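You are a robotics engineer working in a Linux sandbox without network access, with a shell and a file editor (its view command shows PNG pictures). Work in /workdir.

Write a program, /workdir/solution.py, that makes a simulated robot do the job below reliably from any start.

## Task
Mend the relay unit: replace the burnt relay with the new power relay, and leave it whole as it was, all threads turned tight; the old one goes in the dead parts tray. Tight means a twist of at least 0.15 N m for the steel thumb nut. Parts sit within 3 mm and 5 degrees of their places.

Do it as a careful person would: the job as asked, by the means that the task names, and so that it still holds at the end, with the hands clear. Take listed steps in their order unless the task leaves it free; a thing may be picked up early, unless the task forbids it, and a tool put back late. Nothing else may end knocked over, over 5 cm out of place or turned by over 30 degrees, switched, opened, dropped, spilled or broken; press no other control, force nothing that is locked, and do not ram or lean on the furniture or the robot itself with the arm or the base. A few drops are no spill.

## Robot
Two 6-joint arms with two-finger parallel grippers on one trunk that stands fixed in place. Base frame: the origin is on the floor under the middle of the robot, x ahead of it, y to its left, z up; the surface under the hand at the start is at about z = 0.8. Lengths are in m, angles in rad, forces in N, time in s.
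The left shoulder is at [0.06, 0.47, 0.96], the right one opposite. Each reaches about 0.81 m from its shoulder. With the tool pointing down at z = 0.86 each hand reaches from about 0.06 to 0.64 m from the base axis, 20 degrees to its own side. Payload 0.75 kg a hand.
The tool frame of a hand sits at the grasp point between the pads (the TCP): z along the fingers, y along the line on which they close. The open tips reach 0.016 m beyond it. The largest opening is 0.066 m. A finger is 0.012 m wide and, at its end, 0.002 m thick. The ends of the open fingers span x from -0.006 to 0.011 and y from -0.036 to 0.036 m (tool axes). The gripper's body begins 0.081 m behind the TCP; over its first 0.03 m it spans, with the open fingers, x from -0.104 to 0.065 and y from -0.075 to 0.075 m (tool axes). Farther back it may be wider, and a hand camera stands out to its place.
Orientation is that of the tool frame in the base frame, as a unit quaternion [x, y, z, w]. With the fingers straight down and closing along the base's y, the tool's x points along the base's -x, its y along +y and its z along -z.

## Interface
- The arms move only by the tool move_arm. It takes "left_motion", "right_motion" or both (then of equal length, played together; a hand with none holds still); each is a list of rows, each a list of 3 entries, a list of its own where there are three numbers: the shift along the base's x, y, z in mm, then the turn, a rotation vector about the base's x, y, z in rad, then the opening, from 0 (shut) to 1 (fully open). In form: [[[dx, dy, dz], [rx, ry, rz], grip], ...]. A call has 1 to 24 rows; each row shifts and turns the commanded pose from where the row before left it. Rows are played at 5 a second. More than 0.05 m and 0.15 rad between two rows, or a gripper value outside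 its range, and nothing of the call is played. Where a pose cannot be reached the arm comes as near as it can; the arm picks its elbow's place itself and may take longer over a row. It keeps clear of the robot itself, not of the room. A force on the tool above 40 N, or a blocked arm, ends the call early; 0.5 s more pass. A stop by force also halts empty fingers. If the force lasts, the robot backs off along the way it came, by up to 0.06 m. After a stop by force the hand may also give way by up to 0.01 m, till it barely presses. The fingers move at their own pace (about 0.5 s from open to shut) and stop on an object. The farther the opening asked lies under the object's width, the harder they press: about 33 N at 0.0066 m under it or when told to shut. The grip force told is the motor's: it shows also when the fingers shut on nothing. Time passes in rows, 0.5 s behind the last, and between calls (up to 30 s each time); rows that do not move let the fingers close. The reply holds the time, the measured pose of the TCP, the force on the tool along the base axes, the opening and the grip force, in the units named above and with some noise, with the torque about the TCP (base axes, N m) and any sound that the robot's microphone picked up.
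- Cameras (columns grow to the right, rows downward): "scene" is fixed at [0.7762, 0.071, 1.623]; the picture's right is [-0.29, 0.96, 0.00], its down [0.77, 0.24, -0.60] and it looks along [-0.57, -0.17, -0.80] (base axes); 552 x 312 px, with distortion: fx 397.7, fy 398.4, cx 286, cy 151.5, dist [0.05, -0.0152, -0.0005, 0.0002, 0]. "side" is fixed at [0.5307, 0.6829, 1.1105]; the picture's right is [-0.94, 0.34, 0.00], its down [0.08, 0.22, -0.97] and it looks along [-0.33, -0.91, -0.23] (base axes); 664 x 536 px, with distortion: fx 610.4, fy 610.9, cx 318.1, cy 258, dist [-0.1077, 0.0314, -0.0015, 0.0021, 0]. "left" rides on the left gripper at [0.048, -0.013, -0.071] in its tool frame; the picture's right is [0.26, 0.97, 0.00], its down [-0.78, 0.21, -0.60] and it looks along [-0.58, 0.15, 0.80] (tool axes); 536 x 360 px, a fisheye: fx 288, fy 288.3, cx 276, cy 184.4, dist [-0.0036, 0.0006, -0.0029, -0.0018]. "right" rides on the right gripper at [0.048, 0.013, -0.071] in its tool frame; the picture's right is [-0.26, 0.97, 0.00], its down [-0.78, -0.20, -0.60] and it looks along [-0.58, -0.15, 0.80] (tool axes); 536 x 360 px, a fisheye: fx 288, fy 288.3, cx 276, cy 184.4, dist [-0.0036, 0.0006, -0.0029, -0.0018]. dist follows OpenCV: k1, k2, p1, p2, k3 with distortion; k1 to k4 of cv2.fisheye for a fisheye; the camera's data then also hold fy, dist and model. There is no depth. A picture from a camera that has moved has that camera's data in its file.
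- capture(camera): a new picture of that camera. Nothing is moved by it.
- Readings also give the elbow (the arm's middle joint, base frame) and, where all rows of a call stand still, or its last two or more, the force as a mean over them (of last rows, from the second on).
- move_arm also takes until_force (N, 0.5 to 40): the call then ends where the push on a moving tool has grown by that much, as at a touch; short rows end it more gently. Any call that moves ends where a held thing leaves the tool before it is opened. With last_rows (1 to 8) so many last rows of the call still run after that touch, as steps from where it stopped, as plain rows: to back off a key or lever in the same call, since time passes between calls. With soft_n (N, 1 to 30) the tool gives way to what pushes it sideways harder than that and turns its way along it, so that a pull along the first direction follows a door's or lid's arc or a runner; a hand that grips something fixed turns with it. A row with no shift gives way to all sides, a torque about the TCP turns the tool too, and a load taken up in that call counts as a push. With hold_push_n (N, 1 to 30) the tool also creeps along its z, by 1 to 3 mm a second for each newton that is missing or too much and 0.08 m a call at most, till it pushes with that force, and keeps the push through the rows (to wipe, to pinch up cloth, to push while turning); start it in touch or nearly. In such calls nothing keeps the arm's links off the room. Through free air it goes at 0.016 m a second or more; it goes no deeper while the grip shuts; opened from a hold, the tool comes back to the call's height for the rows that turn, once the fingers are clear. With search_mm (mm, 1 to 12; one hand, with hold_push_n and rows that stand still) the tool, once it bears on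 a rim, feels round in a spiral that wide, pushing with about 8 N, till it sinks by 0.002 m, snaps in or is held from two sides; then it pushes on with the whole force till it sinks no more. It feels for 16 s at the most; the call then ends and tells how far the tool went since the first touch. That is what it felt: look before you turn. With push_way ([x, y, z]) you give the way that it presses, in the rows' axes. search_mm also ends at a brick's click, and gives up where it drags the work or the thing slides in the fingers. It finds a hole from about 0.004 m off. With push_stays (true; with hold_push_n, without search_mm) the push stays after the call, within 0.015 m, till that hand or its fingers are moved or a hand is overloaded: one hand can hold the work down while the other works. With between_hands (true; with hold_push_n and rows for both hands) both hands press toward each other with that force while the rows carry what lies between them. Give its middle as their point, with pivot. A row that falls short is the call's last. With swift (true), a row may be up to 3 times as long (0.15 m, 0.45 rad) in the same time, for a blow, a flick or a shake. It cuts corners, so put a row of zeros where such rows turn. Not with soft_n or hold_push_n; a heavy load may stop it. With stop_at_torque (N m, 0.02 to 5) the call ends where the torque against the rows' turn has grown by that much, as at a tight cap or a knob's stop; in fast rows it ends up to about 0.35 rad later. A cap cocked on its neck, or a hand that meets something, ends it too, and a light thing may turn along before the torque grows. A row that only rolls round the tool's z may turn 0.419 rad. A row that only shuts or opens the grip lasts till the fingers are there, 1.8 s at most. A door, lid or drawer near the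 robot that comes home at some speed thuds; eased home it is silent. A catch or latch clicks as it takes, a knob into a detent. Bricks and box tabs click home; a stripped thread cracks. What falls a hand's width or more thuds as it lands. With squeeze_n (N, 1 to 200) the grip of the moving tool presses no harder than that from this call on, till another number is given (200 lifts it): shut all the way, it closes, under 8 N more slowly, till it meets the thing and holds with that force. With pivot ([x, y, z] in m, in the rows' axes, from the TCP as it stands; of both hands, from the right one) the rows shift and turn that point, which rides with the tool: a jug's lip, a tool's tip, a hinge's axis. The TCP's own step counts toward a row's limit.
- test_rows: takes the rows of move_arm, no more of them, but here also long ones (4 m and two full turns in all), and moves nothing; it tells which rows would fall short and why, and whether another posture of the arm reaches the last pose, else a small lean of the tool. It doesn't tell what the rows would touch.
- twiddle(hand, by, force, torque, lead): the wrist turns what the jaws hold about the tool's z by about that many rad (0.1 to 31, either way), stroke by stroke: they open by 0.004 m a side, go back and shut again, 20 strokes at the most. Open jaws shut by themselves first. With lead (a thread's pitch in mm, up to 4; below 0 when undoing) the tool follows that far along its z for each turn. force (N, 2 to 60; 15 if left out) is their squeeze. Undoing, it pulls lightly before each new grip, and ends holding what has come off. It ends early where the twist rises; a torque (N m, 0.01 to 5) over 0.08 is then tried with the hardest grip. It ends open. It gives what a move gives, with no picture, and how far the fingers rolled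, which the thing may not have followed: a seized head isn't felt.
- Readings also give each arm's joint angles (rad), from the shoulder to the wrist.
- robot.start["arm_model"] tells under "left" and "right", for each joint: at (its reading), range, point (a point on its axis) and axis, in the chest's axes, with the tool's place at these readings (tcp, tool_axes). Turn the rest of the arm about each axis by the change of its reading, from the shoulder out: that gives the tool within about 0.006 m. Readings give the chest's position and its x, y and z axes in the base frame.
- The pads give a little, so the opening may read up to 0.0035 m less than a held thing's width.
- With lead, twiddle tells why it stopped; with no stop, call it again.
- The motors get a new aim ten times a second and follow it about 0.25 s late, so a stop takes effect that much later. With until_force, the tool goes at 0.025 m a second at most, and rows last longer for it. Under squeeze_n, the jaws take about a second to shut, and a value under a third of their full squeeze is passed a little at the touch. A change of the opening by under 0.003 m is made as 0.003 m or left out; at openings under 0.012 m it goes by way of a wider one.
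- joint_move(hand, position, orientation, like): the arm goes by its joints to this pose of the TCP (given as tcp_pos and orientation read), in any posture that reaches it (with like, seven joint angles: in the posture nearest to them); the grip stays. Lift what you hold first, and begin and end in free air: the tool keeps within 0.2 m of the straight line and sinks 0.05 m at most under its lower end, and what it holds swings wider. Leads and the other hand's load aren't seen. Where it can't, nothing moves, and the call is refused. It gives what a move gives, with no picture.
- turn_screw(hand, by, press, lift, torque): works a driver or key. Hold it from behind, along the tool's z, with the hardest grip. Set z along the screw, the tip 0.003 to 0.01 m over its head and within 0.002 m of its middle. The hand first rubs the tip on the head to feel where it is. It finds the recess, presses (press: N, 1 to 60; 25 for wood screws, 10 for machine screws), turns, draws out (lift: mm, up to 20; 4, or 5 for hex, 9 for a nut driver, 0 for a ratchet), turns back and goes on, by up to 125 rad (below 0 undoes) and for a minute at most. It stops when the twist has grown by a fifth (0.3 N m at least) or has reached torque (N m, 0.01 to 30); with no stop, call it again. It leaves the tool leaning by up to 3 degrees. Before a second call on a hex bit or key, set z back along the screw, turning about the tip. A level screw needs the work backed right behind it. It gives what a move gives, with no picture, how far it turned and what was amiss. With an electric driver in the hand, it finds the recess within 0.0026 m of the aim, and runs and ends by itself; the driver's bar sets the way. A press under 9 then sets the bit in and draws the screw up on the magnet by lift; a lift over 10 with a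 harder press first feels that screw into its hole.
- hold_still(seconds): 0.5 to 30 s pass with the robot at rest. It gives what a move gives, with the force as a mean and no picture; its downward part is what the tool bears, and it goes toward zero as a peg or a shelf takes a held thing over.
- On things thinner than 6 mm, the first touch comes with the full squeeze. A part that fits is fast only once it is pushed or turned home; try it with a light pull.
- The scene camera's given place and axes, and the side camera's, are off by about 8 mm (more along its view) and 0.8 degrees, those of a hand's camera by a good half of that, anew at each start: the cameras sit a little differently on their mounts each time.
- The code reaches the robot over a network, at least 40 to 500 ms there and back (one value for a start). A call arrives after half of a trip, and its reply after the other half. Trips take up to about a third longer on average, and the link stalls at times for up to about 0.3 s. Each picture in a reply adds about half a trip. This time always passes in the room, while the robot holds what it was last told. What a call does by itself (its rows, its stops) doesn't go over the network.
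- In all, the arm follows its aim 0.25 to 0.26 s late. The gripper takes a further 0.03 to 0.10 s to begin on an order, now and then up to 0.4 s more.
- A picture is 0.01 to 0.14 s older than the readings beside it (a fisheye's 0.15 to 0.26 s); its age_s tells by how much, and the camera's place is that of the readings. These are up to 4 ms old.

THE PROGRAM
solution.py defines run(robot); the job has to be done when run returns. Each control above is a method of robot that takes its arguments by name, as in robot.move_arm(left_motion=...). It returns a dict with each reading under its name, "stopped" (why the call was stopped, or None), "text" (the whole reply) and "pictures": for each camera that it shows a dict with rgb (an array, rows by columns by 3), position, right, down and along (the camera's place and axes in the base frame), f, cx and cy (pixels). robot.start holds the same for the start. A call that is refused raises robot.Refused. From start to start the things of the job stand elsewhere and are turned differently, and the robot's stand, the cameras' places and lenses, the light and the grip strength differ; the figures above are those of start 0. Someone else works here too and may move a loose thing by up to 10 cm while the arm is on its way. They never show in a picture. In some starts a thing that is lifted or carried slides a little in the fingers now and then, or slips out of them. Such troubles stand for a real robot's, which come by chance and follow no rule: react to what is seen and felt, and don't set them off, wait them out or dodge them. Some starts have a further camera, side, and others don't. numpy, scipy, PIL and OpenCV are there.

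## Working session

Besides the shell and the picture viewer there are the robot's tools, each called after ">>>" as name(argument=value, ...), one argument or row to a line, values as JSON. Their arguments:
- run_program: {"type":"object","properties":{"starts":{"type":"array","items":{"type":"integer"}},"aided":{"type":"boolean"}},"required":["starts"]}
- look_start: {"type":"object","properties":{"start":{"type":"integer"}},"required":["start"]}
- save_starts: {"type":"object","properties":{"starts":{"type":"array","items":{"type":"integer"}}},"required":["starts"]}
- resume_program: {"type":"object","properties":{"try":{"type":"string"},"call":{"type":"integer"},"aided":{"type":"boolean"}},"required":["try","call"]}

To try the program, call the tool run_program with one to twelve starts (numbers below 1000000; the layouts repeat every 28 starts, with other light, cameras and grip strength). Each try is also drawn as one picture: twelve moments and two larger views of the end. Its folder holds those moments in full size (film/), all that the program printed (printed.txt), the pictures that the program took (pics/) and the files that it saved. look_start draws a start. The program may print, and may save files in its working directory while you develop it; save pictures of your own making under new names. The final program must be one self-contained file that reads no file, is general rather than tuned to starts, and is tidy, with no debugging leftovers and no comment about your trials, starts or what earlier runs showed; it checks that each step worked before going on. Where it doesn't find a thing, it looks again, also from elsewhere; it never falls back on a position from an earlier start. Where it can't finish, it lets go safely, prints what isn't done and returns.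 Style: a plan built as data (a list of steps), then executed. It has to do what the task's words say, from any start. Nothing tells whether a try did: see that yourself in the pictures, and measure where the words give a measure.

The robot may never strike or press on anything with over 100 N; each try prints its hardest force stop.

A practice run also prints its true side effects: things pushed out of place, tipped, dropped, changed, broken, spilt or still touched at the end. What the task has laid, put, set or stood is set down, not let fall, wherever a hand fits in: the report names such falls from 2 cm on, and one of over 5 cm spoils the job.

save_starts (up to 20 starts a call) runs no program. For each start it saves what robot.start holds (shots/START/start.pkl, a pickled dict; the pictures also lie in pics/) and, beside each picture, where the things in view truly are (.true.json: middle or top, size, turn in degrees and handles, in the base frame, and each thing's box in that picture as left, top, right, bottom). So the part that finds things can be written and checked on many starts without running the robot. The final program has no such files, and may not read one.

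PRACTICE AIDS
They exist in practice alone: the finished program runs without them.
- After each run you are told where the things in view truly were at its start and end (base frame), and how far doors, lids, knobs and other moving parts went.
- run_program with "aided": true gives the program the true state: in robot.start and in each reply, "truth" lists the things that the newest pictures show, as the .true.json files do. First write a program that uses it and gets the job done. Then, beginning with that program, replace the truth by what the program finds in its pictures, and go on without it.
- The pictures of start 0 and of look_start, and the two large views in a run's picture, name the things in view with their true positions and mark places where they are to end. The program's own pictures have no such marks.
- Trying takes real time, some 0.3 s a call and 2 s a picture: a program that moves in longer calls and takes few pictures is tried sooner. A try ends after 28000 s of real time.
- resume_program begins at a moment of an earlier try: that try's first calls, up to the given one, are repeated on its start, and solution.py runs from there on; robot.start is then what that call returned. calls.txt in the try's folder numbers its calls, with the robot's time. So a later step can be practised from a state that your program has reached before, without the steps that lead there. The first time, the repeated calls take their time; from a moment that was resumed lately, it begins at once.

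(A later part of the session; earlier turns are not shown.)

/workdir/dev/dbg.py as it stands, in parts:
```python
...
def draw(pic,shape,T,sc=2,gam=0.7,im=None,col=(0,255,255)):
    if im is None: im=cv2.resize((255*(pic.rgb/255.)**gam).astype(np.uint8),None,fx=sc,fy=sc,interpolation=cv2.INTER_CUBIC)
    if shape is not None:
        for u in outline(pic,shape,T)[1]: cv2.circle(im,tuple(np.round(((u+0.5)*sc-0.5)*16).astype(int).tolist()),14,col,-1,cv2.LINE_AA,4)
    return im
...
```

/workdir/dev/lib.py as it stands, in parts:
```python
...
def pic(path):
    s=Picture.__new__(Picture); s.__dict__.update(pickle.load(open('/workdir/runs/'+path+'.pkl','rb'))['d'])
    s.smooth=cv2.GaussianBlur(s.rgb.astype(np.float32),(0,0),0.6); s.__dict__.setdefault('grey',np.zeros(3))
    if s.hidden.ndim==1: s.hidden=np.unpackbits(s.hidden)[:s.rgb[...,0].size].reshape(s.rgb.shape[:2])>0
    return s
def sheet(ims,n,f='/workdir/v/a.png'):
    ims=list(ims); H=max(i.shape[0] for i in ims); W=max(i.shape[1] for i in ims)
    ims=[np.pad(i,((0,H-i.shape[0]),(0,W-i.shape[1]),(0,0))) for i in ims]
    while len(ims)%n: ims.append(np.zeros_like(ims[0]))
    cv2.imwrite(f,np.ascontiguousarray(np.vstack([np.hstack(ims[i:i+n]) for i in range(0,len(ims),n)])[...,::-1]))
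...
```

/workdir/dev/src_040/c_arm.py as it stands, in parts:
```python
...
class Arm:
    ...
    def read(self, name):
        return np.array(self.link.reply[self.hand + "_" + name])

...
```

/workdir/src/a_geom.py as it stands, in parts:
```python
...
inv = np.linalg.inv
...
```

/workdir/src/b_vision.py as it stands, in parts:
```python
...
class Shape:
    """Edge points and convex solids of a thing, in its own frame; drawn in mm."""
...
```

```bash
cd /workdir; awk '/STEP 14/{p=1} p' runs/043_start13/log.txt | cut -c1-200 | grep -v "stopped in row.*torque" | head -52; echo; awk '/STEP 14/{p=1} p' runs/043_start22/log.txt | cut -c1-200 | grep -v "stopped in row.*torque" | head -48
```

```text
STEP 14 put the left nut on #807 t1319
   see p082 thumb nut OK 0.86/76 d [1.3 -0.8 -2.5 0.4 -1.4 0.0] at [479.7 -391.6 796.1] 10.7 T[481 -381 807 y-91.0 t0]
   see p083 thumb nut OK 0.94/83 d [-0.4 0.2 0.8 0.5 1.9 0.0] at [479.3 -391.3 796.9] 10.6 T[481 -381 807 y-91.0 t0]
   go off r 0.0008 [0.1 -0.3 0.0 9.0 -16.7 -7.5] #821 t1338
   creep r [0.1 -0.3 -25.0] True went [-0.1 -0.5 -25.4] F [ 1.3 -0.1  2.6] #825 t1344
  grasp right thumb nut w 0.022 f 33.1 hold [-0.1 -0.2 19.2] moved [0.0 0.4 -0.3] #826 t1345
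   creep r [0.0 0.0 20.0] True went [0.1 -0.2 19.5] F [ 0.7 -0.2 -5. ] #829 t1349
   look p084 thumb nut dhold [-0.1 -0.3 -0.0 1.5 5.6 -0.0] hold [-0.1 -0.6 19.2] fit 0.90/55 T[481 -381 828 y-92.0 t2]
   look p085 thumb nut dhold [0.0 0.0 -0.0 -0.0 1.4 -0.0] hold [-0.1 -0.5 19.2] fit 0.90/55 T[358 -32 933 y-47.0 t1]
   see p085 relay unit OK 0.85/156 d [1.3 1.0 0.3 3.7 -14.0 -0.7] at [365.2 -109.5 799.9] -79.5 T[362 -102 849 y-79.0 t0]
   look p086 thumb nut dhold [0.1 0.1 -0.0 -2.8 2.3 0.0] hold [-0.0 -0.5 19.2] fit 0.89/54 T[358 -31 911 y-47.0 t1]
   see p086 relay unit OK 0.80/108 d [-0.1 -0.4 0.2 -4.6 0.3 -4.2] at [365.1 -110.0 800.1] -79.7 T[362 -102 849 y-79.0 t0]
   look p087 thumb nut dhold [-0.2 -0.0 0.2 -0.1 -2.5 0.0] hold [-0.2 -0.5 19.3] fit 0.87/53 T[359 -31 913 y-48.0 t1]
   see p087 relay unit OK 0.83/115 d [-0.2 0.0 0.1 1.5 1.0 1.4] at [364.9 -109.9 800.2] -79.7 T[362 -102 849 y-79.0 t0]
   look p088 thumb nut dhold [0.0 0.0 0.0 -1.2 1.2 0.0] hold [-0.2 -0.5 19.4] fit 0.93/57 T[358 -31 913 y-48.0 t1]
   see p088 relay unit OK 0.81/114 d [-0.0 0.3 -0.0 -1.6 -1.2 -1.1] at [364.9 -109.6 800.2] -79.7 T[362 -102 849 y-79.0 t0]
  lined [-0.0 0.4 -1.9 -17.5 -3.1 6.6] #864 t1392
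   creep r [-0.0 -0.0 -14.0] False went [1.5 0.1 -12.1] F [10.1  9.   5.4] #875 t1406
  seated [1.7 0.3 -1.8 37.7 -14.9 -6.7] #875 t1406
  release right thumb nut [365.1 -38.2 889.4] z [-15.1 -37.6 999.2] #877 t1409
STEP 15 tighten the left nut #877 t1409
   go off r 0.003 [-0.2 -0.5 5.4 8.4 -7.0 4.4] #878 t1410
   see p089 relay unit OK 0.87/218 d [0.2 0.3 -0.6 3.8 0.5 4.4] at [365.1 -109.3 799.6] -79.5 T[362 -102 849 y-79.0 t0]
   see p090 relay unit OK 0.77/183 d [-0.8 -0.3 0.4 -1.7 13.8 3.0] at [364.3 -109.6 800.0] -79.3 T[362 -102 849 y-79.0 t0]
   axis changed by [-19.4 -7.4 0.3] sag [19.8 27.5 0.1] tool z [-32.9 -17.8 -999.3]
   creep r [0.4 -0.0 -17.5] True went [-0.4 -1.7 -19.6] F [2.4 4.  2.8] #892 t1428
   stroke 5.1 5.50 False turned 5.50 err [-1.4 -1.4 0.5] #899 t1439
   stroke 4.3 5.50 False turned 5.49 err [-4.2 -1.8 0.9] #906 t1453
   stroke 3.4 5.50 False turned 5.47 err [-3.6 -2.6 1.5] #915 t1471
   stroke 2.5 5.50 False turned 5.49 err [-0.5 3.0 -0.5] #923 t1487
   stroke 1.6 5.50 False turned 5.48 err [-1.4 1.2 2.3] #928 t1500
   stroke 0.8 5.50 False turned 5.48 err [-1.1 -3.0 0.2] #933 t1513
   stroke 0.0 5.50 False turned 5.49 err [-4.2 2.0 -1.2] #944 t1532
   !! #949 t1541 ['stopped in row 4 (right hand): the held thing left the tool; the commanded pose is now the measured one']
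   stroke 0.0 5.50 True turned 1.51 err [9.4 -8.6 -3.1] #951 t1544
PRINT #957 t1552 Could not tighten the left nut: the right fingers missed the thumb nut. w 0.0
   sight p093 thumb nut 0.44/153 [327.2 -63.0 895.2] tilt 87 head 78 T[354 -6 892 y-114.0 t0] #968 t1573
   sight p096 thumb nut 0.73/264 [328.4 -65.3 896.4] tilt 81 head 72 T[354 -6 892 y-114.0 t0] #979 t1596
   sight p099 thumb nut 0.37/130 [326.1 -64.4 895.7] tilt 90 head 63 T[354 -6 892 y-114.0 t0] #989 t1618
   sight p102 thumb nut 0.68/219 [582.7 5.6 811.5] tilt 88 head -83 T[354 -6 892 y-114.0 t0] #1000 t1641
PRINT #1000 t1641 Could not tighten the left nut: the right hand does not reach there. w 0.0
   sight p105 thumb nut 0.43/147 [327.6 -65.2 895.6] tilt 87 head 66 T[354 -6 892 y-114.0 t0] #1010 t1664
   sight p108 thumb nut 0.47/190 [414.7 51.6 814.3] tilt 89 head -169 T[354 -6 892 y-114.0 t0] #1021 t1686
   sight p111 thumb nut 0.44/159 [401.5 82.0 811.9] tilt 93 head 99 T[354 -6 892 y-114.0 t0] #1031 t1709
   sight p114 thumb nut 0.67/181 [597.9 -72.6 810.5] tilt 11 head -0 T[354 -6 892 y-114.0 t0] #1041 t1731
   sight p117 thumb nut 0.64/122 [603.7 -77.5 810.6] tilt 47 head -138 T[354 -6 892 y-114.0 t0] #1052 t1755
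   sight p120 thumb nut 0.79/159 [314.0 -148.3 893.4] tilt 2 head 2 T[312 -139 892 y-95.0 t0] #1062 t1776
   sight p123 thumb nut 0.66/176 [313.7 -147.2 892.9] tilt 2 head -0 T[312 -139 892 y-95.0 t0] #1072 t1800
   see p124 thumb nut OK 0.69/61 d [1.7 1.5 -5.6 -1.5 0.8 -0.0] at [315.6 -145.6 879.7] 51.8 T[312 -139 892 y-95.0 t0]
   see p125 thumb nut OK 0.77/68 d [-1.0 -0.6 3.7 -1.7 -0.6 -0.1] at [314.7 -146.3 883.5] 51.8 T[312 -139 892 y-95.0 t0]
   creep r [-0.3 0.1 -25.7] True went [-0.2 0.6 -27.0] F [-0.4  1.1  2.5] #1084 t1818
  grasp right thumb nut w 0.0223 f 33.3 hold [0.6 0.2 18.1] moved [0.3 -0.3 -0.5] #1085 t1819

STEP 14 put the left nut on #925 t1357
   see p085 thumb nut OK 0.93/83 d [-1.0 0.1 0.0 -1.4 -4.5 -0.0] at [539.1 300.8 797.9] -19.4 T[539 303 807 y44.0 t0]
   see p086 thumb nut OK 0.87/77 d [0.6 -0.4 0.1 0.4 0.5 -0.0] at [539.7 300.4 798.1] -19.4 T[539 303 807 y44.0 t0]
   creep l [2.7 -1.0 -24.9] True went [2.6 -0.8 -24.3] F [-8.3  2.3  1.1] #938 t1378
  grasp left thumb nut w 0.0226 f 31.2 hold [1.5 0.0 20.4] moved [0.7 -0.3 -0.1] #939 t1379
   creep l [0.0 0.0 20.0] True went [1.5 0.1 20.9] F [ 9.8 -3.8 -2.6] #943 t1384
   look p087 thumb nut dhold [-0.6 0.3 -0.1 0.4 6.2 -0.1] hold [0.9 0.3 20.3] fit 0.98/60 T[540 303 828 y44.0 t1]
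   look p088 thumb nut dhold [-0.3 0.1 0.8 -0.1 2.0 0.0] hold [0.6 0.5 21.0] fit 0.81/51 T[434 -2 933 y10.0 t2]
   see p088 relay unit OK 0.97/190 d [0.5 0.1 -0.1 3.3 -1.1 -0.6] at [439.6 -76.6 799.8] -76.0 T[441 -74 849 y-76.0 t0]
   go off l 0.0007 [-0.2 -0.2 -4.7 18.5 11.9 -12.6] #962 t1408
   look p089 thumb nut dhold [0.0 0.0 -0.1 -1.0 -0.8 0.1] hold [0.6 0.5 20.9] fit 0.84/53 T[434 -3 916 y12.0 t2]
   see p089 relay unit OK 0.93/174 d [-0.2 -0.0 0.0 0.1 -0.1 -0.1] at [439.3 -76.6 799.8] -76.0 T[441 -74 849 y-76.0 t0]
   look p090 thumb nut dhold [0.0 -0.0 -0.0 0.8 1.0 -0.1] hold [0.6 0.4 20.9] fit 0.84/53 T[433 -2 912 y12.0 t2]
   see p090 relay unit OK 0.93/166 d [0.2 -0.0 0.3 -0.4 0.4 -0.0] at [439.6 -76.7 800.0] -76.0 T[441 -74 849 y-76.0 t0]
   look p091 thumb nut dhold [-0.1 0.1 0.2 -2.4 -1.6 0.3] hold [0.5 0.5 21.1] fit 0.84/53 T[434 -3 912 y12.0 t2]
   see p091 relay unit OK 0.93/168 d [-0.1 0.1 -0.3 0.7 -0.9 0.1] at [439.5 -76.5 799.7] -76.0 T[441 -74 849 y-76.0 t0]
  lined [-0.5 0.1 -0.1 19.3 17.0 -12.5] #988 t1435
   creep l [-0.0 -0.0 -14.0] False went [1.6 0.1 -12.6] F [ 15.3 -15.    5.2] #1007 t1458
  seated [2.0 -0.6 -1.8 -48.7 -45.2 19.0] #1007 t1458
  release left thumb nut [436.4 -6.5 889.0] z [-45.6 48.2 997.8] #1009 t1460
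STEP 15 tighten the left nut #1009 t1460
   see p092 relay unit OK 0.90/214 d [-0.1 -0.1 0.6 -3.2 3.3 -0.3] at [439.3 -76.6 800.3] -76.1 T[441 -74 849 y-76.0 t0]
   see p093 relay unit OK 0.88/203 d [0.2 -0.0 -0.4 -0.9 0.1 -0.1] at [439.5 -76.7 799.9] -76.1 T[441 -74 849 y-76.0 t0]
   axis changed by [0.1 5.4 -0.8] sag [15.3 -22.2 4.0] tool z [71.7 -77.8 -994.4]
   creep l [-1.4 1.5 -14.1] True went [-1.7 1.4 -15.3] F [ 13.5 -15.4   1.3] #1034 t1490
   stroke 5.1 5.50 False turned 5.49 err [-0.7 0.4 -0.5] #1038 t1498
   stroke 4.3 5.50 False turned 5.50 err [0.6 0.5 -1.2] #1047 t1514
   stroke 3.4 5.50 False turned 5.49 err [0.4 -0.9 -0.8] #1055 t1530
   stroke 2.5 5.50 False turned 5.49 err [-0.1 -0.5 -2.3] #1061 t1544
   stroke 1.6 5.50 False turned 5.49 err [0.4 0.9 1.5] #1075 t1566
   !! #1080 t1575 ['left hand out of reach, approached as far as the arm can: row 3 (row 3: the arm is stretched; short by 0.006 m and 0.0 rad)']
PRINT #1080 t1575 Could not tighten the left nut: the left fingers missed the thumb nut. w 0.0
   sight p096 thumb nut 0.90/241 [439.2 -21.7 893.7] tilt 3 head 2 T[440 -20 894 y-167.0 t0] #1091 t1598
   see p097 thumb nut OK 0.90/80 d [1.0 -1.7 -2.7 0.4 2.9 -0.0] at [440.6 -23.6 883.6] -52.3 T[440 -20 894 y-167.0 t0]
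   see p098 thumb nut OK 0.84/75 d [-0.2 0.2 0.7 1.9 3.5 -0.0] at [440.4 -23.4 884.2] -52.4 T[440 -20 894 y-167.0 t0]
   go off l 0.0008 [1.0 -1.6 7.7 -21.6 -12.2 -8.5] #1108 t1621
   creep l [3.7 -5.0 -16.9] True went [3.1 -4.1 -18.3] F [ 5.1 -5.9  1.1] #1111 t1625
  grasp left thumb nut w 0.0226 f 31.4 hold [-0.1 0.0 18.8] moved [-0.3 0.0 0.1] #1112 t1626
   !! #1119 t1635 ['left hand out of reach, approached as far as the arm can: row 2 (row 2: the arm is stretched; short by 0.003 m and 0.0 rad)']
   !! #1123 t1640 ['left hand out of reach, approached as far as the arm can: row 1 (row 1: the arm is stretched; short by 0.005 m and 0.0 rad)']
   creep l [0.0 0.0 20.0] False went [-3.4 -0.6 1.8] F [-0.4 -6.1 -8.8] #1123 t1640
   look p099 thumb nut dhold [-0.7 0.2 -0.2 -4.0 -17.6 0.6] hold [-0.8 0.2 18.6] fit 1.00/60 T[435 -18 894 y-166.0 t0]
   !! #1126 t1643 ['stopped in row 4 (left hand): the force on the tool passed its limit at 40 N (the readings are from after the stop); the commanded']
PRINT #1127 t1645 Could not tighten the left nut: the left arm was stopped: stopped in row 4 (left hand): the force on the tool passed its limit at 40 N (the readings are from after the stop); the com
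   !! #1128 t1646 ['stopped in row 4 (left hand): the force on the tool passed its limit at 40 N (the readings are from after the stop); the commanded']
PRINT #1129 t1648 Could not tighten the left nut: the left arm was stopped: stopped in row 4 (left hand): the force on the tool passed its limit at 40 N (the readings are from after the stop); the com
   !! #1130 t1650 ['stopped in row 4 (left hand): the force on the tool passed its limit at 40 N (the readings are from after the stop); the commanded']
PRINT #1131 t1651 Could not tighten the left nut: the left arm was stopped: stopped in row 4 (left hand): the force on the tool passed its limit at 40 N (the readings are from after the stop); the com
```

```bash
cd /workdir; cat > /tmp/v1.py <<'EOF'
exec(open('dev/lib.py').read())
ims=[]
for r,k in (('043_start5',97),('043_start5',98),('043_start5',99),('043_start13',90),('043_start1',90),('043_start8',100)):
    s=pic('%s/p%03d'%(r,k)); sh=Shape(); sh.points,sh.ways,sh.solids=s.shape
    im=draw(s,sh,inv(s.pose)@s.fit,sc=1.25); ims.append(im)
sheet(ims,2)
EOF
python3 /tmp/v1.py
```

```text
(no output)
```

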